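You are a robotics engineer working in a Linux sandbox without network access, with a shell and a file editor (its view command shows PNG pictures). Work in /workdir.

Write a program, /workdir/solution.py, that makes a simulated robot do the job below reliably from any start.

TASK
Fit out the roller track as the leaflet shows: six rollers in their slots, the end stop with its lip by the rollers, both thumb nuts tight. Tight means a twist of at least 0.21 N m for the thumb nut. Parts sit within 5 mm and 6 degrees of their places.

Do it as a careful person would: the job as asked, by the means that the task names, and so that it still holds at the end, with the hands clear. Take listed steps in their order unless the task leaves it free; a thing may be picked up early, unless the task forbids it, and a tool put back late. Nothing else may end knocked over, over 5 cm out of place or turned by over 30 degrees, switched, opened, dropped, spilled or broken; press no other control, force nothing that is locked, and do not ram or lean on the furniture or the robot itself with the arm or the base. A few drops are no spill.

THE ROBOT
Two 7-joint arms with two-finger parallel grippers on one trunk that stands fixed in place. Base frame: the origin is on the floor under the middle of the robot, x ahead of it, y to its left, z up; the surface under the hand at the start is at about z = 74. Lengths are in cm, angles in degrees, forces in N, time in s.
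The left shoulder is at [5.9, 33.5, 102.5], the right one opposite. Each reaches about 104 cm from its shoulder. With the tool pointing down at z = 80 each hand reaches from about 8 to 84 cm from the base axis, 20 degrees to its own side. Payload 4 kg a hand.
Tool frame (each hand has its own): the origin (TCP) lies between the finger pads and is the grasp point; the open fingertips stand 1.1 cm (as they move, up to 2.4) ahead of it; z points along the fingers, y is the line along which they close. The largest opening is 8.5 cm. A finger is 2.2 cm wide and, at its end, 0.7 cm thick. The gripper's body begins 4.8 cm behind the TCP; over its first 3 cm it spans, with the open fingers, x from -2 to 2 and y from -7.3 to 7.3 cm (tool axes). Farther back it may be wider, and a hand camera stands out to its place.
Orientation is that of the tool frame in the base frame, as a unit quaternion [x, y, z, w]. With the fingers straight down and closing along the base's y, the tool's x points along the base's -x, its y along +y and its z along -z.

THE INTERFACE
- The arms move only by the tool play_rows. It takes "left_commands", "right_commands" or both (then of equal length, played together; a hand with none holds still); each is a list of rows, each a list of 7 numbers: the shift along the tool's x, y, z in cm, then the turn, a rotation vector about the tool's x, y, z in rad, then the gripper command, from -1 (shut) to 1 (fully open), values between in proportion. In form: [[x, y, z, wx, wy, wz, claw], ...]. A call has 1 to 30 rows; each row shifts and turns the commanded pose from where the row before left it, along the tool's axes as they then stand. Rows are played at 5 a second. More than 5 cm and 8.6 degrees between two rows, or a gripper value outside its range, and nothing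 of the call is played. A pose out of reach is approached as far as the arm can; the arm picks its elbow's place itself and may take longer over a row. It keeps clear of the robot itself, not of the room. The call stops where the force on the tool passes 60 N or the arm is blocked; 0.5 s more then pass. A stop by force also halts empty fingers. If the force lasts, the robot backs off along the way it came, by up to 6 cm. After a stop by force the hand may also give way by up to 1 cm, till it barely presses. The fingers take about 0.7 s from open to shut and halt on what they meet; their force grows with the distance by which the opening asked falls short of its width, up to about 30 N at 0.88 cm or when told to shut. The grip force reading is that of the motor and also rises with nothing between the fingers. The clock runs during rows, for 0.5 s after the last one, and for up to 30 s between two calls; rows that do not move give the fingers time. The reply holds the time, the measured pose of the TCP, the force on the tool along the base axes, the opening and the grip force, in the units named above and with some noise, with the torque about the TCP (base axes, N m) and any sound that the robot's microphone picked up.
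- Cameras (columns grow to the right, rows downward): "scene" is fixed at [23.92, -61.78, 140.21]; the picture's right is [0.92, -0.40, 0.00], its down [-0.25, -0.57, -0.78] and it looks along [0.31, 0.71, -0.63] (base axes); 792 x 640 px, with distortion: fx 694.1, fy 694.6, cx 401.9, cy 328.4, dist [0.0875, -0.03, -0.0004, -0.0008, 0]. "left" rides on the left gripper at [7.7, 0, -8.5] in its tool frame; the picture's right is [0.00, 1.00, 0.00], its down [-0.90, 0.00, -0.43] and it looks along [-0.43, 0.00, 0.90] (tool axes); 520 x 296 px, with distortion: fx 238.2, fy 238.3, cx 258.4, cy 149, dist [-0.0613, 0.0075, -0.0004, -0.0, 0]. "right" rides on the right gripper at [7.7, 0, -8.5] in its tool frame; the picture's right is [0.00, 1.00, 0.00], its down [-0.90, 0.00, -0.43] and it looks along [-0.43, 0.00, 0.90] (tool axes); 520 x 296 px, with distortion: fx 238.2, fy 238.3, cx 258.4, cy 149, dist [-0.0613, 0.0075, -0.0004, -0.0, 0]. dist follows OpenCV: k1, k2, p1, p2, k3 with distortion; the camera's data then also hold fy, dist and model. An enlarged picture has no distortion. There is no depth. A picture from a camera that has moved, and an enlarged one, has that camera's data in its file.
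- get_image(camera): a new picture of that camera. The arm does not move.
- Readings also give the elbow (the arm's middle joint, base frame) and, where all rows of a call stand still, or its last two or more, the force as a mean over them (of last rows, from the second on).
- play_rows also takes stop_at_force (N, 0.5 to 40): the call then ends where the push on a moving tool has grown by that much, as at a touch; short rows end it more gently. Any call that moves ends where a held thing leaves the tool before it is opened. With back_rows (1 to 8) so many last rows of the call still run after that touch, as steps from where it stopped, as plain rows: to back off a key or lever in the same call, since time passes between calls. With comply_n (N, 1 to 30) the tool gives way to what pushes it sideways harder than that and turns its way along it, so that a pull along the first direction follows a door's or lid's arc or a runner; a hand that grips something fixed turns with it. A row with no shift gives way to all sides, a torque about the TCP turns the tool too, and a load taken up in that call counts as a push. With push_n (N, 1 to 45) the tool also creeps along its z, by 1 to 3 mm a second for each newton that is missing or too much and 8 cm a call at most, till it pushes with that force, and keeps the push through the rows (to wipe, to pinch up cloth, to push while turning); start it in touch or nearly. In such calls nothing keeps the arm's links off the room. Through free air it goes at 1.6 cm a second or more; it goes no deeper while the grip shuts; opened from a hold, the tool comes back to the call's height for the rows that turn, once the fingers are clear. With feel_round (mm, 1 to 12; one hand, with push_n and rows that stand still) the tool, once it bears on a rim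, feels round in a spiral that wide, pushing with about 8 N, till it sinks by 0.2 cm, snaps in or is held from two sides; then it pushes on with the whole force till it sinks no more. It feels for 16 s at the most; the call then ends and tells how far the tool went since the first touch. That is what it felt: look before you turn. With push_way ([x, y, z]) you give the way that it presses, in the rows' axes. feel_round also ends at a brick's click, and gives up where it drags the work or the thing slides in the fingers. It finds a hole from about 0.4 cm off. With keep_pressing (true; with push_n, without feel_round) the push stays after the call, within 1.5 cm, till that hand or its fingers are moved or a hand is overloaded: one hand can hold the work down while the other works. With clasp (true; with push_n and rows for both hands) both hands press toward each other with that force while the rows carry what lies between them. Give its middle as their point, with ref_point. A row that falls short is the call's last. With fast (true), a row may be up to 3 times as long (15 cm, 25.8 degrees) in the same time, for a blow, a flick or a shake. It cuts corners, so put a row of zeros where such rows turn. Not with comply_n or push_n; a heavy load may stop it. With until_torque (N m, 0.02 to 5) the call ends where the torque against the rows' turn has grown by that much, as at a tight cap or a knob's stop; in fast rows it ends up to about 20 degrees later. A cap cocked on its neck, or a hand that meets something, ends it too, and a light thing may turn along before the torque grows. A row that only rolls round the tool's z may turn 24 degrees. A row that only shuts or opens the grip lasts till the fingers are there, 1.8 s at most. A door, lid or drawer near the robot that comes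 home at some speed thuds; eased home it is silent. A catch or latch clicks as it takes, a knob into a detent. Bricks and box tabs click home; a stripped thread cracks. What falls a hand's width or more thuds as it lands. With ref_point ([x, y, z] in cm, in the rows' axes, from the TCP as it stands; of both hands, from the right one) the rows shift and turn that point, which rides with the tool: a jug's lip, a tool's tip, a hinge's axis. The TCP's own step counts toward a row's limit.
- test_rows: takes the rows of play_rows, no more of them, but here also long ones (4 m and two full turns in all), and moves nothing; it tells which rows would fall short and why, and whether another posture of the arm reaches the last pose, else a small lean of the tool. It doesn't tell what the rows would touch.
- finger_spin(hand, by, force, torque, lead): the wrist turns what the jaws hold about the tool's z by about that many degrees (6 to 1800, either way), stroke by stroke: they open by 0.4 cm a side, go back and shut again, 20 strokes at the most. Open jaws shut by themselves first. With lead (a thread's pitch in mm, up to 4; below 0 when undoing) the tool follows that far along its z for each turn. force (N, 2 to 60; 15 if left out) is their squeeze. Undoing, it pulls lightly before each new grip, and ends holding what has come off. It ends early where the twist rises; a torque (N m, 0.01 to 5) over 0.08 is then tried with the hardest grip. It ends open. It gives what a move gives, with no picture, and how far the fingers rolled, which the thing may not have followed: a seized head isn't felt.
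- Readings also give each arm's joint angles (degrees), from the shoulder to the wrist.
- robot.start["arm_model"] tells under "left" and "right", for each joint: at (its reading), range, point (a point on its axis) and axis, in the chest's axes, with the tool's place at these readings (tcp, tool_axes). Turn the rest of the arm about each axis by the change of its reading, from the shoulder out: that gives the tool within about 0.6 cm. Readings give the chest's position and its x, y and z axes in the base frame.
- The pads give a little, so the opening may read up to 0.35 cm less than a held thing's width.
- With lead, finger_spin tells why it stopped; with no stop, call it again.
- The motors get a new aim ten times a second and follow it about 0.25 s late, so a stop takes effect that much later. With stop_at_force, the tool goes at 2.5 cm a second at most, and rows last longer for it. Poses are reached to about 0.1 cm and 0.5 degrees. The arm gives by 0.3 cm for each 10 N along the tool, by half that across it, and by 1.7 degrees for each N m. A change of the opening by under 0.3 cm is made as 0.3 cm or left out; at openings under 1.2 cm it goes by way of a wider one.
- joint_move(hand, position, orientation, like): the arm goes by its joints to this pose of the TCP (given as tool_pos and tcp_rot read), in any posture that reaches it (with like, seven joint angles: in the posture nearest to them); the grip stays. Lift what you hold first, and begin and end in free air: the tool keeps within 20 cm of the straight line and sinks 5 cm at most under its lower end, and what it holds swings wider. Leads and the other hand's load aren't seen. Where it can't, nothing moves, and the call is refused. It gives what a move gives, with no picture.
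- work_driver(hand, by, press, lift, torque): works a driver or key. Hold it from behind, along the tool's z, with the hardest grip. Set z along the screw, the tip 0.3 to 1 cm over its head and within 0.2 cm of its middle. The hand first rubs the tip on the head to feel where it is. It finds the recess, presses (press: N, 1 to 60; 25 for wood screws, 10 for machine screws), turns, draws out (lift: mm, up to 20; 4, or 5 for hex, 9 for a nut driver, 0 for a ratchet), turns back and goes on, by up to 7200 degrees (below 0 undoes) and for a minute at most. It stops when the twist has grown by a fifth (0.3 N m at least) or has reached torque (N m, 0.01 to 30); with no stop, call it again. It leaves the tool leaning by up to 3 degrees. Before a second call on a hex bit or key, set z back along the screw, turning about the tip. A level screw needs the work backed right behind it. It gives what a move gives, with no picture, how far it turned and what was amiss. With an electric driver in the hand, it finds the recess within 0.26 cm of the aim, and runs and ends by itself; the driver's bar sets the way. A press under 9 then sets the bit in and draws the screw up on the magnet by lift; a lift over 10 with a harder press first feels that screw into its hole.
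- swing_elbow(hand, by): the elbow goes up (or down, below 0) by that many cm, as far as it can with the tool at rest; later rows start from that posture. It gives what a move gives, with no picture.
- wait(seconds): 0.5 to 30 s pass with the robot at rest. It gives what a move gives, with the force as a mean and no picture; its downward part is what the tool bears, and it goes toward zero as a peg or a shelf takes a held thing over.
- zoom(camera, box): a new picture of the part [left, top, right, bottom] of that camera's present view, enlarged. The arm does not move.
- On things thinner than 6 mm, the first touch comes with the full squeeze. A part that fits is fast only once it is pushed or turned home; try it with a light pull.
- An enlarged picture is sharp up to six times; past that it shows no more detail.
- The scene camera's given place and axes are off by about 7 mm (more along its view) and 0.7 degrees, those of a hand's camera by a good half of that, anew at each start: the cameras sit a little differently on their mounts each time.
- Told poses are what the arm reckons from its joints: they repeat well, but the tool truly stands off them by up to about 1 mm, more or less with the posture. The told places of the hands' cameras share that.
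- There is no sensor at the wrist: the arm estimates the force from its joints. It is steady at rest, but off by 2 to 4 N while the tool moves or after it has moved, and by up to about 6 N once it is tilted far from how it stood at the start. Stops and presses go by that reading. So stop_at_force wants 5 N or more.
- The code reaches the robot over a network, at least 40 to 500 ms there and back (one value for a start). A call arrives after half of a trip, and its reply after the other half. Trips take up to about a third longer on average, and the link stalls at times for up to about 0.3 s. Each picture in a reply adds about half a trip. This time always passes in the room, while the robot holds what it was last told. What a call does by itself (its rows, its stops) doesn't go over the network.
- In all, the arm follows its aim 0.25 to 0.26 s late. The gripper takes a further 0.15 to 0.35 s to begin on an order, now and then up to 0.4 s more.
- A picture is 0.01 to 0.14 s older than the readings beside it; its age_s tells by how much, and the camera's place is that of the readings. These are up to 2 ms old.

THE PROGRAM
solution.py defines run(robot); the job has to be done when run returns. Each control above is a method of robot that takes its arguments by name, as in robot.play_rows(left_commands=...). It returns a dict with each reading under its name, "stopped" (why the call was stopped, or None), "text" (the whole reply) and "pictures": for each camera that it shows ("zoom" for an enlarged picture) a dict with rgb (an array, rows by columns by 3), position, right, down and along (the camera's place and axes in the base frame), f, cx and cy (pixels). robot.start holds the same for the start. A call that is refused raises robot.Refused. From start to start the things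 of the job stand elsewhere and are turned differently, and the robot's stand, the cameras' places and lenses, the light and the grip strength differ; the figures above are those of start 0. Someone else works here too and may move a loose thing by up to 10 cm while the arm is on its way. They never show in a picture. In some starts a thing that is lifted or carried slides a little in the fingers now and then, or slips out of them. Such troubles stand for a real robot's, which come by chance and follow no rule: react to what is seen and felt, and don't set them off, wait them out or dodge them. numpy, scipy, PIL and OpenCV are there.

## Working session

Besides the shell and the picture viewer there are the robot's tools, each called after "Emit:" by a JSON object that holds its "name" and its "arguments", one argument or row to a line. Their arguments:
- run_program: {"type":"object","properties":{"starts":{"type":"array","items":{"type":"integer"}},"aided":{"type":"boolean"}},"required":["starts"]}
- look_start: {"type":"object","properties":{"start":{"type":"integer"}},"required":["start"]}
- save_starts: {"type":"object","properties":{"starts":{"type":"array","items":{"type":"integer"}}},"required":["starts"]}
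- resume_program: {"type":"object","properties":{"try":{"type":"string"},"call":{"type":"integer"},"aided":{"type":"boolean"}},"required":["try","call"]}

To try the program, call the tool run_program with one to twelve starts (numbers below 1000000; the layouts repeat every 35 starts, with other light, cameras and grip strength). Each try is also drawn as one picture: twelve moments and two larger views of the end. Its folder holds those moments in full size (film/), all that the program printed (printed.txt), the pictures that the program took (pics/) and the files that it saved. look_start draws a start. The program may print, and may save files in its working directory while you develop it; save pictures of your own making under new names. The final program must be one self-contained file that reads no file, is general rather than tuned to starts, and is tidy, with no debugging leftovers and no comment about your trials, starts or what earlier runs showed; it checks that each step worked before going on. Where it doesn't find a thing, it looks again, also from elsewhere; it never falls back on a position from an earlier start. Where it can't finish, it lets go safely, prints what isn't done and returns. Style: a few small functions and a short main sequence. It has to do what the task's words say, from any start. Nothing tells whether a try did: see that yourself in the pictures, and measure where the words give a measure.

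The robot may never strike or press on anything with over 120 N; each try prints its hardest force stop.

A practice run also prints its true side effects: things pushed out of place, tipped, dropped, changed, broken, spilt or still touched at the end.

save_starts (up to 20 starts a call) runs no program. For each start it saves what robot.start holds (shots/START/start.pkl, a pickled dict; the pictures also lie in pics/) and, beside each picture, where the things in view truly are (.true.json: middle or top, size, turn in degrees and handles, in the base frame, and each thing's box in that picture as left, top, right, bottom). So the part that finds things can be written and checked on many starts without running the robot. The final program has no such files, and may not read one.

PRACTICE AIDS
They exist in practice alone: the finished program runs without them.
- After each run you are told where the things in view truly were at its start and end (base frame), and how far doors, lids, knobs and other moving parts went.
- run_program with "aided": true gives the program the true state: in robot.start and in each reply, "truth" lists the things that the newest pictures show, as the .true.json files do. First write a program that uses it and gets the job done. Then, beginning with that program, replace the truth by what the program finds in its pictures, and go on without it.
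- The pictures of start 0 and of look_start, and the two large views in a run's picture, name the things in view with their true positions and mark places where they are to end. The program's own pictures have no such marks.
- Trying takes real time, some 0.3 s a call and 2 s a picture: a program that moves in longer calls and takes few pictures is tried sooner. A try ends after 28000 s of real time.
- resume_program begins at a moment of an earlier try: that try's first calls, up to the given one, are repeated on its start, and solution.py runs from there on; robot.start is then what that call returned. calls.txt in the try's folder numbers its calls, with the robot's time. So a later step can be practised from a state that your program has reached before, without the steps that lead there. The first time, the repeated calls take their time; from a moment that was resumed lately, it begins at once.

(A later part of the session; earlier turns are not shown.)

View /workdir/dev/a.png

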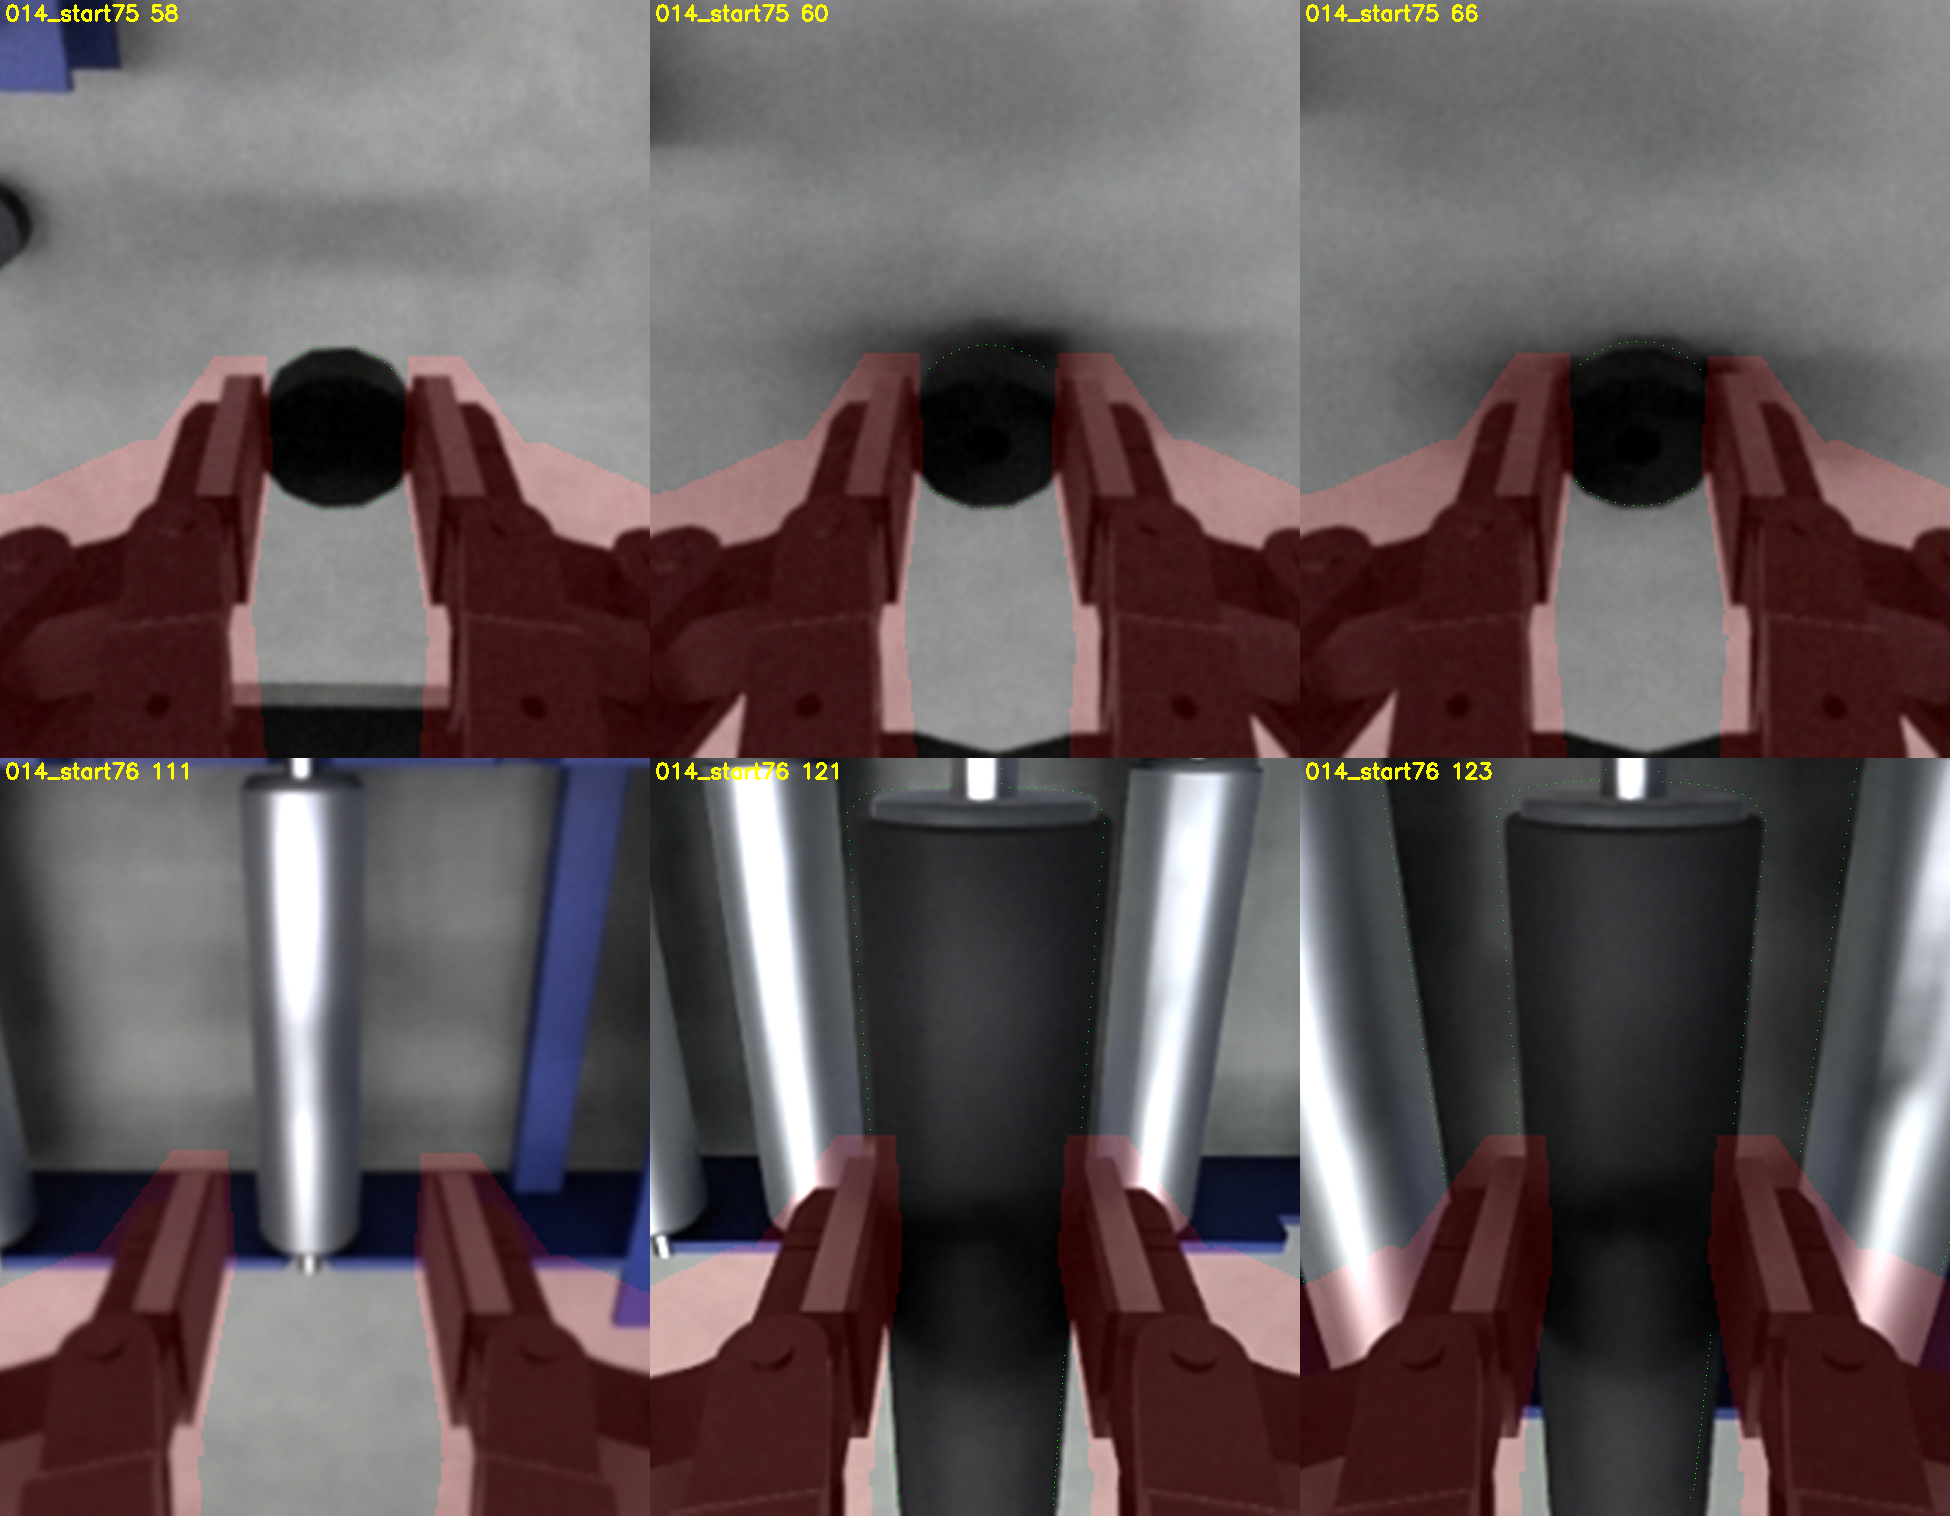

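```bash
cd /workdir && ls && wc -l src/*.py && cat src/a_geom.py src/b_vision.py
```

```text
__pycache__
dev
old
pics
runs
shots
solution.py
src
start0
  103 src/a_geom.py
  319 src/b_vision.py
  105 src/c_hand.py
   72 src/d_plan.py
  263 src/e_job.py
  862 total
"""Fit out the roller track: four steel rollers, two rubber rollers, the end stop, two thumb nuts.

Lengths are in cm and angles in degrees; a pose is a 4 x 4 matrix in the base frame.
The hand cameras are calibrated on the track itself. Every part is found by its colours
and measured by fitting its outline: before it is gripped, in the grip, and in its place.
"""
from collections import Counter, namedtuple
from copy import copy
from itertools import combinations, product

import cv2
import numpy as np
from numpy.linalg import inv, norm
from scipy.spatial.transform import Rotation

TABLE = 74.0
RAIL_TOP, AXLE_HEIGHT, STUD_TOP, STUD_X, STOP_PLATE = 5.0, 4.0, 6.75, 7.6, 0.4
NUT_SET_ON, NUT_TIGHT, THREAD = 6.9, 6.2, 0.125  # heights of its middle, and the pitch
SLOT_Y = [31.8, 26.8, 21.8, 16.8, 11.8, 6.8]
LEAFLET = ["steel", "steel", "steel", "rubber", "steel", "rubber"]  # from the open end to the stop


# ---------------------------------------------------------------- poses and shapes

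def pose(x=0.0, y=0.0, z=0.0, yaw=0.0, pitch=0.0, roll=0.0):
    return placed([x, y, z], Rotation.from_euler("ZYX", [yaw, pitch, roll], degrees=True).as_matrix())


def placed(position, axes):
    result = np.eye(4)
    result[:3, :3], result[:3, 3] = axes, position
    return result


def nudge(six):
    """The pose of a shift and a rotation vector."""
    return placed(six[:3], Rotation.from_rotvec(six[3:6], degrees=True).as_matrix())


def apply(at, points):
    return np.asarray(points, float) @ at[:3, :3].T + at[:3, 3]


def apart(a, b):
    return norm(a[:3, 3] - b[:3, 3])


def angle(a, b):
    return np.degrees(np.arccos(np.clip(np.dot(a, b), -1, 1)))


def box(xs, ys, zs):
    return np.array(list(product(xs, ys, zs)), float)


def turned(profile, sides=24):
    """Corners of a convex body round z; the profile lists (radius, z)."""
    a = np.arange(sides) * 2 * np.pi / sides
    return np.vstack([np.c_[r * np.cos(a), r * np.sin(a), np.full(sides, z)] for r, z in profile])


def track_shape():
    """Origin on the table between the studs, y along the rails. A shape is a list of convex bodies."""
    bodies = [box((-9.5, 9.5), (-2.2, 2.2), (4.6, RAIL_TOP))]
    bodies += [box((-6.8, 6.8), ys, (0, 1.6)) for ys in ((3.45, 4.85), (33.15, 34.55))]
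    cuts = [-2.2, *SLOT_Y[::-1], 34.8]
    for side, (a, b) in product((1, -1), zip(cuts, cuts[1:])):
        wall, first, last = (6.8 * side, 7.2 * side), a in SLOT_Y, b in SLOT_Y
        tooth = [box(wall, (a + first * gap, b - last * gap), [z])
                 for gap, z in ((0.47, 3.4), (0.47, 4.5), (0.75, RAIL_TOP))]
        bodies += [box((6.8 * side, 9.5 * side), (a, b), (0, 0.25)), box(wall, (a, b), (0, 3.6)), np.vstack(tooth)]
    return bodies


def roller_shape(radius):
    """Origin in the middle, x along the axle."""
    drum = turned([(radius - 0.2, -6.5), (radius, -6.3), (radius, 6.3), (radius - 0.2, 6.5)])
    return [body[:, [2, 0, 1]] for body in (drum, turned([(0.3, -8), (0.3, 8)], 12))]


def stop_shape():
    """Origin under the middle of the plate, y toward the lip."""
    return [box((-9.5, 9.5), (-2, 2), (0, STOP_PLATE)), box((-3.6, 3.6), (1.6, 2), (0, 4.95))]


def nut_shape():
    """Origin in the middle; the knob, and the hub under it."""
    return [turned([(1.47, -0.4), (1.47, 0.8)]), turned([(0.75, -0.8), (0.75, -0.4)], 12)]


def tip_ahead(gap):
    """How far the fingertips stand ahead of the TCP; they swing forward as they close."""
    return np.sqrt(5.75 ** 2 - (gap / 2 - 0.55) ** 2) - 3.3


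def finger_shape(gap):
    tip, inner = tip_ahead(gap), gap / 2
    profiles = [(1.15, [(inner, tip), (inner + 0.75, tip), (inner + 1.4, tip - 3.2), (inner, tip - 3.8)]),
                (1.5, [(inner + 1.4, tip - 3.2), (inner + 3.2, tip - 4.8), (inner + 3.2, tip - 5.6), (inner, tip - 3.8)]),
                (2.0, [(inner, tip - 4.2), (inner + 3.2, tip - 5.2), (7.0, -8.0), (0.5, -7.0)])]
    return [np.array([(x, side * y, z) for x in (-half, half) for y, z in corners])
            for side in (1, -1) for half, corners in profiles]


# ---------------------------------------------------------------- seeing

# colour: the class of the outline's inside; faint: weight of an edge that parts no classes;
# patches: (class, outline of the patch, share that must show it, or must not if below 0)
Kind = namedtuple("Kind", "shape colour faint heights yaws patches holes", defaults=(0.0, (), (), (), []))


def strip(xs, ys):
    return box(xs, ys, [0])[[0, 1, 3, 2], :2]


def disc(radius, x=0.0, y=0.0):
    return turned([(radius, 0)], 12)[:, :2] + (x, y)


def roller_kind(radius, colour, share):
    patches = [(colour, strip(xs, (-1.1, 1.1)), share) for xs in ((-6, -2), (-2, 2), (2, 6))]
    patches += [(colour, strip((-6, 6), ys), -0.6) for ys in ((-2.9, -2.1), (2.1, 2.9))]
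    patches += [(colour, strip((x, x + 1), (-1.3, 1.3)), -0.5) for x in (-8.2, 7.2)]
    patches += [("plain", strip((-6.2, 6.2), (-1.2, 1.2)), 0.7)]
    return Kind(roller_shape(radius), "plain" if colour == "shiny" else "shade", 0.3, (2.1, 4.4), range(0, 180, 5), patches)


KINDS = {
    "track": Kind(track_shape(), "blue", 0.0, (0.0,), range(0, 360, 4),
                  [("blue", strip((x, x + 2), (y, y + 16)), 0.4) for x in (-9, 7) for y in (1, 18)]
                  + [("blue", strip((-8, 8), (-2.5, 1.5)), 0.5), ("blue", strip((-6, 6), (33, 35)), 0.3),
                     ("blue", strip((-4, 4), (7, 31)), -0.7)]),
    "steel": roller_kind(1.51, "shiny", 0.2),
    "rubber": roller_kind(1.55, "dark", 0.7),
    "stop": Kind(stop_shape(), "orange", 0.0, (0.0, 5.0), range(0, 180, 5),
                 [("orange", strip((x, x + 6), (-1.7, 1.7)), 0.6) for x in (-9, -3, 3)]
                 + [("orange", strip((x, x + 1.5), (-2, 2)), -0.6) for x in (-11.5, 10)],
                 [turned([(0.5, STOP_PLATE / 2)]) + (x, 0, 0) for x in (-STUD_X, STUD_X)]),
    "nut": Kind(nut_shape(), "shade", 0.0, (0.8, 6.0), [0],
                [("dark", disc(1.2), 0.75)] + [("dark", disc(0.7, *at), -0.25) for at in disc(2.8)[::2]]),
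}


def ramp(value, low, high):
    return np.clip((value - low) / (high - low), 0, 1)


class View:
    """A hand camera's picture without distortion, scaled so that the table is (1, 1, 1)."""

    def __init__(self, hand, picture):
        self.hand, self.f, self.centre = hand, picture["f"], np.array([picture["cx"], picture["cy"]])
        axes = Rotation.from_matrix(np.c_[picture["right"], picture["down"], picture["along"]]).as_matrix()
        self.tool, self.told = hand.at, placed(apply(hand.at, [7.7, 0, -8.5]), axes)
        rgb = picture["rgb"].astype(np.float32)
        if "dist" in picture:
            lens, pinhole = (np.array([[self.f, 0, picture["cx"]], [0, fy, picture["cy"]], [0, 0, 1]])
                             for fy in (picture["fy"], self.f))
            maps = cv2.initUndistortRectifyMap(lens, np.array(picture["dist"], float), None, pinhole,
                                               rgb.shape[1::-1], cv2.CV_32FC1)
            rgb = cv2.remap(rgb, *maps, cv2.INTER_CUBIC, borderMode=cv2.BORDER_REPLICATE)
        if hand.white is None:
            hand.white = np.median(rgb[:len(rgb) // 2].reshape(-1, 3), axis=0)
        self.rgb = cv2.GaussianBlur(np.maximum(rgb, 0) / hand.white, (0, 0), 0.6)
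        self.classes = self.classify()
        self.free = np.ones(rgb.shape[:2], np.float32)

    @property
    def camera(self):
        return self.told @ self.hand.mount

    def without(self, things, margin=0.012):
        """The same view, blind where it shows these things (shape, pose)."""
        hidden = self.cover([self.project(apply(at, body)) for shape, at in things for body in shape])
        view = copy(self)
        view.free = self.free * (1 - cv2.dilate(hidden, np.ones((int(self.f * margin) * 2 + 1,) * 2, np.uint8)))
        return view

    def classify(self):
        red, green, blue = cv2.split(cv2.GaussianBlur(self.rgb, (0, 0), 0.6))
        light = (red + green + blue) / 3
        warmth = (red - blue) / (red + blue + 0.2)
        plain = ramp(abs(warmth), 0.2, 0.1)
        return {"blue": ramp(-warmth, 0.1, 0.25), "plain": plain, "light": light,
                "orange": ramp((red - green) / (red + green + 0.1), 0.17, 0.27),
                "dark": ramp(light, 0.62, 0.42) * plain, "shade": np.clip(-np.log(light + 0.02), 0, 2) * plain}

    def project(self, points):
        """Pixels of points in the base frame; far outside the picture for those behind the camera."""
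        camera = self.camera
        local = (points - camera[:3, 3]) @ camera[:3, :3]
        depth = local[..., 2:]
        return np.where(depth > 1.0, local[..., :2] / np.maximum(depth, 1.0) * self.f + self.centre, -1e5)

    def cover(self, bodies, scale=1):
        """Mask of what the projected bodies cover."""
        mask = np.zeros(np.array(self.rgb.shape[:2]) * scale, np.uint8)
        for pixels in bodies:
            pixels = pixels[pixels[:, 0] > -1e5]
            if len(pixels) > 2:
                hull = cv2.convexHull(np.round(((pixels + 0.5) * scale - 0.5) * 16).astype(np.int32))
                cv2.fillConvexPoly(mask, hull, 1, shift=4)
        return mask


def sample(image, pixels):
    return cv2.remap(image, pixels.astype(np.float32), None, cv2.INTER_LINEAR)


def rim(body, pixels, step):
    """Points along the outline of a convex body, and the outward normals there."""
    start = cv2.convexHull(pixels.astype(np.float32), returnPoints=False)[:, 0]
    end = np.roll(start, -1)
    edge = pixels[end] - pixels[start]
    length = norm(edge, axis=1) + 1e-9
    walk = np.arange(step / 2, length.sum(), step) if pixels.min() > -1e4 else []
    k = np.searchsorted(length.cumsum(), walk)
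    left = ((length.cumsum()[k] - walk) / length[k])[:, None]
    return np.c_[body[start[k]] * left + body[end[k]] * (1 - left), edge[k, ::-1] * (1, -1) / length[k, None]]


def outline(view, kind, at):
    """Points of the shape on its outline in the view, their pixels, and the outward normals there."""
    bodies = [view.project(apply(at, body)) for body in kind.shape]
    step = np.clip(np.ptp(np.vstack(bodies), axis=0).max() / 16, 1.0, 3.0)
    outer = np.vstack([rim(body, pixels, step) for body, pixels in zip(kind.shape, bodies)])
    inner = [rim(hole, view.project(apply(at, hole)), step / 2) * (1, 1, 1, -1, -1) for hole in kind.holes]
    points, normals = np.hsplit(np.vstack([outer, *inner]), [3])
    pixels = view.project(apply(at, points))
    keep = ((pixels > 3) & (pixels < np.array(view.rgb.shape[1::-1]) - 4)).all(axis=1)
    if keep.any():
        beside = pixels[keep, None] + normals[keep, None] * np.array([1.2, 2.5])[:, None]
        covered = sample(view.cover(bodies, 2), beside * 2 + 0.5).any(axis=1) & (np.flatnonzero(keep) < len(outer))
        keep[keep] = ~covered & (sample(view.free, beside) > 0.9).all(axis=1)
    return points[keep], pixels[keep], normals[keep]


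def find_edges(view, kind, pixels, normals, reach):
    """How far along each normal the object's edge lies, and whether there is one."""
    steps = np.arange(-np.ceil(reach) - 2.5, np.ceil(reach) + 2.6, 0.5)
    line = pixels[:, None] + normals[:, None] * steps[:, None]
    rgb, inside, free = (sample(image, line) for image in (view.rgb, view.classes[kind.colour], view.free))
    change = norm(rgb[:, 2:-6] - rgb[:, 6:-2], axis=2)
    parting = (np.maximum(inside[:, :-8] - inside[:, 8:], 0) + kind.faint) * free[:, 4:-4]
    before, here, after = change[:, :-2], change[:, 1:-1], change[:, 2:]
    steps = steps[5:-5]
    strength = np.sqrt(here) * parting[:, 1:-1] * (here >= before) * (here >= after) * (here > 0.1) * (parting[:, 1:-1] > 0.25)
    best = np.arange(len(pixels)), (strength * (1 - 0.3 * abs(steps) / steps[-1])).argmax(axis=1)
    fine = (after[best] - before[best]) / np.maximum(2 * here[best] - before[best] - after[best], 1e-6)
    return steps[best[1]] + np.clip(fine, -1, 1) / 4, strength[best] > 0


def edge_matches(view, kind, at, reach):
    """Outline points with the edges found within reach (cm) of them, and the number of points tried."""
    points, pixels, normals = outline(view, kind, at)
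    if not len(points):
        return points, pixels, normals, 0
    scale = view.f / np.median(norm(apply(at, points) - view.told[:3, 3], axis=1))
    offset, found = find_edges(view, kind, pixels, normals, max(reach * scale, 1.5))
    return points[found], (pixels + normals * offset[:, None])[found], normals[found], len(points)


def adjust(sights, poses, count, reach):
    """The numbers x, each about 1 at most, that lay the outlines on the edges; and the share that lies there.

    sights: pairs of view and kind; poses(x): the thing's pose for each of them.
    """
    x, share = np.zeros(count), 0.0

    def misses(x):
        return np.concatenate([((view.project(apply(at, points)) - edges) * normals).sum(axis=1)
                               for (view, _), at, (points, edges, normals, _) in zip(sights, poses(x), matches)])

    for near in (reach, reach * 0.7, reach * 0.4, 0.15, 0.1):
        matches = [edge_matches(*sight, at, near) for sight, at in zip(sights, poses(x))]
        trust = np.concatenate([np.full(len(points), 80 / max(tried, 40)) for points, _, _, tried in matches])
        if len(trust) < 12:
            return x, 0.0
        miss = misses(x)
        slopes = np.array([(misses(x + step) - miss) * 100 for step in np.eye(count) / 100])
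        for soft in max(0.5, near * 4) * np.array([2, 1, 1, 1]):
            weighted = slopes * trust / (1 + (miss / soft) ** 2)
            step = -np.linalg.solve(weighted @ slopes.T + np.eye(count), weighted @ miss + x)
            x, miss = x + step, miss + step @ slopes
        share = (abs(miss) < 1.0).sum() / sum(match[3] for match in matches)
    return x, share


def fit(views, kind, at, freedom, pivot=np.eye(4), reach=0.5):
    """The pose near this one whose outline lies on the views' edges, and the share that does.

    freedom: how far it may plausibly shift along and turn about the axes of the pivot, which rides on it.
    """
    def poses(x):
        return [at @ pivot @ nudge(x * freedom) @ inv(pivot)] * len(views)

    x, share = adjust([(view, kind) for view in views], poses, 6, reach)
    return poses(x)[0], share


def align(view, kind, at, moves):
    """Of the poses at @ move, the one whose outline meets the most edges."""
    points, _, normals = outline(view, kind, at)
    if len(points) < 8:
        return at
    poses = at @ moves
    pixels = view.project(points @ poses[:, :3, :3].transpose(0, 2, 1) + poses[:, None, :3, 3])
    change = norm(sample(view.rgb, pixels - normals * 1.5) - sample(view.rgb, pixels + normals * 1.5), axis=2)
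    inside, outside = (sample(view.classes[kind.colour], pixels + normals * k) for k in (-2.5, 2.5))
    parting = np.maximum(inside - outside, 0) + kind.faint * inside
    evidence = np.sqrt(np.minimum(change, 0.8)) * np.minimum(parting, 0.6) * sample(view.free, pixels)
    return poses[evidence.sum(axis=1).argmax()]


def moves(**ranges):
    """All poses on a grid; each keyword of pose() gives (half range, step)."""
    steps = [np.arange(-round(half / step), round(half / step) + 1) * step for half, step in ranges.values()]
    return np.array([pose(**dict(zip(ranges, values))) for values in product(*steps)])


def from_above(view, height, xs, ys):
    """The view's classes on a level grid at this height over the table; 0 where nothing is seen."""
    pixels = view.project(np.stack([*np.meshgrid(xs, ys), np.full((len(ys), len(xs)), TABLE + height)], axis=-1))
    maps = {name: sample(image, pixels) for name, image in {**view.classes, "free": view.free}.items()}
    wide = cv2.getStructuringElement(cv2.MORPH_ELLIPSE, (int(3.4 / (xs[1] - xs[0])) | 1,) * 2)
    streak = cv2.morphologyEx(maps["light"], cv2.MORPH_TOPHAT, wide)
    maps["shiny"] = ramp(streak, 0.15, 0.35) * ramp(maps["light"], 0.8, 1.0) * maps["plain"]
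    return {name: image * maps["free"] for name, image in maps.items()}


def search(view, kind, height, middle, span, cell=0.3):
    """Poses at this height where the view shows the kind's patches of colour, best first."""
    xs, ys = (np.arange(m - s, m + s, cell) for m, s in zip(middle, span))
    maps = from_above(view, height, xs, ys)
    half = int(max(norm(corners, axis=1).max() for _, corners, _ in kind.patches) / cell) + 2
    best, best_yaw = np.zeros((2, len(ys), len(xs)), np.float32)
    for yaw in kind.yaws:
        total, fits = 0.0, True
        for name, corners, need in kind.patches:
            kernel = np.zeros((2 * half + 1, 2 * half + 1), np.float32)
            cv2.fillConvexPoly(kernel, np.round(corners @ pose(yaw=yaw)[:2, :2].T / cell + half).astype(np.int32), 1)
            seen, shown = (cv2.filter2D(maps[key], -1, kernel / kernel.sum(), borderType=cv2.BORDER_CONSTANT)
                           for key in ("free", name))
            share = shown / np.maximum(seen, 0.4)
            share = share if need > 0 else 1 - share
            total, fits = total + share * (0.5 + 0.5 * seen), fits & (share > abs(need))
            if not fits.any():
                break
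        best_yaw[total * fits > best] = yaw
        best = np.maximum(best, total * fits)
    found = []
    while best.max() > 0 and len(found) < 10:
        row, column = np.unravel_index(cv2.GaussianBlur(best, (0, 0), 1).argmax(), best.shape)
        found.append(pose(xs[column], ys[row], TABLE + height, best_yaw[row, column]))
        cv2.circle(best, (int(column), int(row)), int(2.5 / cell), 0, -1)
    return found


PADS = Kind([box((-0.95, 0.95), ys, zs) * (1, side, 1) for side in (1, -1)
             for ys, zs in (((4.21, 5.02), (0.4, 0.94)), ((4.21, 4.22), (-2.3, 0.94)))], "shade")
SLIDES = {"track": moves(x=(2, 0.5), y=(4, 0.5), yaw=(4, 1)), "nut": moves(x=(0.8, 0.2), y=(0.8, 0.2))}
SLIDES["steel"] = SLIDES["rubber"] = SLIDES["stop"] = moves(x=(3, 0.25), y=(1, 0.2), yaw=(6, 1.5))
FREEDOM = {"track": [1, 1, 0, 0, 0, 2], "stop": [1, 1, 0.1, 0.3, 0.3, 3], "nut": [0.5, 0.5, 0.03, 0, 0, 0]}
FREEDOM["steel"] = FREEDOM["rubber"] = [1, 1, 0.1, 0, 0.4, 3]


def calibrate(views, track):
    """Find how a camera sits on its mount, from where its views show the wide open pads and the track."""
    hand, bare = views[0].hand, [view.without([]) for view in views]
    hand.mount, camera = np.eye(4), inv(views[0].tool) @ views[0].told
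    for view in bare:
        view.free = np.ones_like(view.free)
    shifts = camera @ moves(x=(0.8, 0.1), y=(0.8, 0.1), z=(1.6, 0.4)) @ inv(camera)
    hand.mount = np.median([inv(view.told) @ view.tool @ inv(align(view, PADS, view.tool, shifts)) @ view.told for view in bare], axis=0)
    track = fit(views, KINDS["track"], align(views[0], KINDS["track"], track, SLIDES["track"]), FREEDOM["track"], reach=0.8)[0]

    def poses(x):
        things = [view.tool for view in views] + [track @ nudge(x[6:] * FREEDOM["track"])] * len(views)
        return [view.camera @ inv(view.camera @ nudge(x[:6] * 0.35)) @ at for view, at in zip(views * 2, things)]

    sights = [(view, PADS) for view in bare] + [(view, KINDS["track"]) for view in views]
    hand.mount = hand.mount @ nudge(adjust(sights, poses, 12, 0.35)[0][:6] * 0.35)


def resembles(view, name, at):
    """Whether enough of it is in sight and, for a roller, an axle stands out and the drum is of its kind."""
    def shown(image, xs, ys):
        return sample(image, view.project(apply(at, box(xs, ys, [0]))).reshape(len(xs), len(ys), 2))

    if sample(view.free, view.project(apply(at, np.vstack(KINDS[name].shape)))[None]).mean() < 0.45:
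        return False
    if name not in LEAFLET:
        return True
    light = view.classes["light"]
    ends = [shown(light, side * np.array([7.3, 7.5, 7.7]), np.linspace(-0.9, 0.9, 13)).mean(axis=0) for side in (1, -1)]
    axle = max(end[4:9].max() - max(end[:4].min(), end[9:].min()) for end in ends)
    streak = np.median(shown(light, np.linspace(-5, 5, 11), np.linspace(-1.1, 1.1, 12)), axis=0).max()
    return axle > 0.13 and (streak > 0.75) == (name == "steel")


def measure(view, name, at):
    """The pose near this one at which the view shows such a thing, and how surely (0 to 1)."""
    starts = at, align(view, KINDS[name], at, SLIDES[name])
    at, share = max((fit([view], KINDS[name], start, FREEDOM[name]) for start in starts), key=lambda one: one[1])
    return at, share * resembles(view, name, at)


def detect(views, name, heights, middle, span):
    """The poses at which the views show such a thing, the surest first."""
    seen = []
    for view, height in product(views, heights):
        for guess in search(view, KINDS[name], height, middle, span, 0.5 if name == "track" else 0.3):
            turns = (0, 180) if name == "stop" else (0,)
            seen.append(max((measure(view, name, guess @ pose(yaw=turn)) for turn in turns), key=lambda one: one[1]))
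    seen = [(at, share) for at, share in seen if share > 0.6]
    seen.sort(key=lambda one: -one[1] - sum(share - 0.5 for at, share in seen if apart(at, one[0]) < 1))
    return [at for k, (at, _) in enumerate(seen) if all(apart(at, other) > 2.5 for other, _ in seen[:k])]


def locate(views, name, at):
    """The pose near this one on which all views agree, now free in height too."""
    return fit(views, KINDS[name], at, np.maximum(FREEDOM[name], [0, 0, 0.5, 0, 0, 0]), reach=0.6)[0]
```

```bash
cd /workdir && cat src/c_hand.py src/d_plan.py
```

```text
# ---------------------------------------------------------------- moving

DOWN = pose(pitch=180)
REACH, WRIST = 72.3, 31.0  # shoulder to wrist at the most; wrist to TCP


def unpack(at):
    """A tool pose as position, heading, and lean from straight down (rotation vector, level)."""
    axis = np.cross([0, 0, -1], at[:3, 2])
    lean = axis / max(norm(axis), 1e-9) * angle([0, 0, -1], at[:3, 2])
    upright = inv(nudge(np.r_[0, 0, 0, lean])) @ at @ DOWN
    return np.r_[at[:3, 3], np.degrees(np.arctan2(upright[1, 0], upright[0, 0])), lean[:2]]


def pack(six):
    return nudge([*six[:3], *six[4:], 0]) @ pose(yaw=six[3]) @ DOWN


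def raised(at, by):
    return pose(z=by) @ at


class Hand:
    def __init__(self, robot, side):
        self.robot, self.side, self.sense = robot, side, 1 if side == "left" else -1
        self.shoulder = np.add(robot.start["chest position"], robot.start["arm_model"][side]["point"][1])
        self.mount, self.white, self.claw = np.eye(4), None, 1.0
        self.rest = pose(38, 42 * self.sense, 100, 90 * self.sense) @ DOWN
        self.read(robot.start)

    def read(self, reply):
        self.at = placed(reply[self.side + "_tool_pos"], Rotation.from_quat(reply[self.side + "_tcp_rot"]).as_matrix())
        self.gap, self.wrist = reply[self.side + "_finger_gap"], reply[self.side + "_joint angles"][6]
        return reply

    def play(self, rows, **options):
        return self.read(self.robot.play_rows(**{self.side + "_commands": rows}, **options))

    def stretch(self, at):
        """From the shoulder to the wrist, with the tool at this pose."""
        return apply(at, [0, 0, -WRIST]) - self.shoulder

    def bearing(self, at):
        return np.degrees(np.arctan2(*self.stretch(at)[1::-1]))

    def twist(self, at):
        """The last joint's angle that this pose needs with the elbow up."""
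        return 180 - (self.sense * (unpack(at)[3] - self.bearing(at))) % 360

    def can_reach(self, at):
        return norm(self.stretch(at)) < REACH and abs(self.twist(at)) < 160

    def drawn_in(self, at):
        """The pose, moved level toward the shoulder as far as needed to lie within reach."""
        arm = self.stretch(at)
        excess = max(1 - np.sqrt(REACH ** 2 - arm[2] ** 2) / norm(arm[:2]), 0)
        return pose(*(-arm[:2] * excess)) @ at

    def unwound(self, at, twist):
        """As unpack, with the heading that the last joint reaches without passing its end."""
        six = unpack(at)
        six[3] += 360 * np.round((self.bearing(at) + self.sense * (180 - twist) - six[3]) / 360)
        return six

    def move(self, *goals, step=4.0, **options):
        """Go through the poses in straight lines, step cm a row; False if something stopped the hand."""
        last, at, rows = self.unwound(self.at, self.wrist), self.at, []
        for goal in goals:
            six = self.unwound(goal, self.twist(goal))
            short = (six[3] - last[3] + 180) % 360 - 180
            six[3] = last[3] + short if abs(short) < 25 else six[3]
            change = six - last
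            count = int(max(norm(change[:3]) / step, (abs(change[3]) + norm(change[4:])) / min(8, step * 4))) + 1
            for k in range(1, count + 1):
                row, at = inv(at) @ pack(last + change * k / count), pack(last + change * k / count)
                rows.append([*row[:3, 3].tolist(), *Rotation.from_matrix(row[:3, :3]).as_rotvec().tolist(), self.claw])
            last = six
        rows += [[0] * 6 + [self.claw]]
        return not any(self.play(rows[k:k + 30], **options)["stopped"] for k in range(0, len(rows), 30))

    def settle(self, goal):
        """Go to the pose and trim what is left over."""
        for _ in range(4):
            self.move(goal, step=1.0)
            if apart(self.at, goal) < 0.04:
                return

    def grip(self, gap):
        self.claw = float(np.clip(gap / 4.25 - 1, -1, 1))
        self.play([[0] * 6 + [self.claw]] * 2)

    def spin(self, by, torque):
        """Turn what lies between the fingers down a thread; True if it took the torque. The fingers end open."""
        reply = self.read(self.robot.finger_spin(hand=self.side, by=by, force=15, torque=torque, lead=THREAD * 10))
        self.claw = self.gap / 4.25 - 1
        return "rose to the torque" in (reply["stopped"] or "")

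    def feel_in(self):
        """Bearing on a stud, feel round until the hole drops over it."""
        self.play([[0] * 6 + [self.claw]] * 2, push_n=7, feel_round=5)

    def look(self):
        view = View(self, self.robot.get_image(camera=self.side)["pictures"][self.side])
        return view.without([(finger_shape(self.gap), self.at)])

# ---------------------------------------------------------------- choosing a grip

# point: where the pads meet the part; depth: how far the fingertips pass it
Hold = namedtuple("Hold", "point depth width opening yaws rolls")
HOLDS = {"steel": Hold((0, 0, 0), 1.05, 3.0, 4.5, (0, 180), (0,)),
         "rubber": Hold((0, 0, 0), 1.05, 3.1, 4.6, (0, 180), (0,)),
         "stop": Hold((0, 1.8, 3.3), 1.6, 0.4, 2.8, (0, 180), (0, 8, -8, 16, -16, 24, -24)),
         "nut": Hold((0, 0, 0.25), 0.5, 2.9, 4.5, range(0, 360, 30), (0,))}
LEANS = (0, 8, -8, 16, -16, 24, -24, 32)
Plan = namedtuple("Plan", "cost hand part take give goal")


def grasp(hold, yaw, lean, roll=0):
    """The tool's pose in the part's frame; lean is about the line along which the fingers close."""
    pads = pose(*hold.point, yaw) @ pose(z=0.9 * abs(np.sin(np.radians(lean)))) @ DOWN @ pose(pitch=lean, roll=roll)
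    return pads @ pose(z=hold.depth - tip_ahead(hold.width))


def hand_points(gap):
    """Points all over the fingers, the camera and the wrist, in the tool's frame."""
    bodies = finger_shape(gap) + [box((4, 10.5), (-2.5, 2.5), (-12, -6.5)), turned([(4.7, -8), (4.7, -25)], 6)]
    return np.vstack([np.linspace(a, b, 8) for body in bodies for a, b in combinations(body, 2)])


class Relief:
    """The height of the table with these things (shape, pose) on it."""
    CELL, CORNER = 0.2, np.array([20, -70])

    def __init__(self, things):
        self.heights, layers = np.full((700, 450), TABLE, np.float32), []
        for corners in (apply(at, body) for shape, at in things for body in shape):
            levels = np.unique(corners[:, 2].round(1))
            layers += [(top, corners[corners[:, 2] > low - 0.06]) for low, top in zip(levels, levels[1:])]
        for top, corners in sorted(layers, key=lambda layer: layer[0]):
            cv2.fillConvexPoly(self.heights, cv2.convexHull(self.cells(corners).round().astype(np.int32)), top)

    def cells(self, points):
        return (points[:, :2] - self.CORNER) / self.CELL

    def under(self, points):
        return sample(self.heights, self.cells(points)[None])[0]

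    def clears(self, points):
        return (points[:, 2] > self.under(points) + 0.2).all()


def crowding(points, edge):
    """How far the points pass a board that stands at this x and leans back, as the leaflet does."""
    return max((points[:, 0] - edge - (points[:, 2] - TABLE) * 0.45).max(), 0)


def best_plan(hands, part, goals, leans, relief, edge, chance):
    """The easiest way for one hand to take the part and set it at one of the goals, or None."""
    hold, plans = HOLDS[part.name], []
    points = hand_points(hold.opening), hand_points(hold.width + 0.7)
    edge = max(edge, apply(part.at, np.vstack(KINDS[part.name].shape))[:, 0].max())

    def effort(hand, at, points):
        if not (hand.can_reach(at) and hand.can_reach(raised(at, 3)) and relief.clears(apply(at, points))):
            return np.inf
        return norm(hand.stretch(at)) / 10 + (hand.twist(at) / 90) ** 2 + 3 * crowding(apply(at, points), edge)

    for hand, yaw, lean in product(hands, hold.yaws, leans):
        give = grasp(hold, yaw, lean)
        takes = [(grasp(hold, yaw, lean, roll), abs(lean) / 8 + abs(roll) / 4) for roll in hold.rolls]
        cost, take = min(((effort(hand, part.at @ take, points[0]) + extra, take) for take, extra in takes), key=lambda one: one[0])
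        for goal in goals if cost < np.inf else ():
            total = cost + effort(hand, goal @ give, points[1]) + apart(part.at, goal) / 20
            plans.append(Plan(total + chance(), hand, part, take, give, goal))
    return min((plan for plan in plans if plan.cost < np.inf), key=lambda plan: plan.cost, default=None)
```

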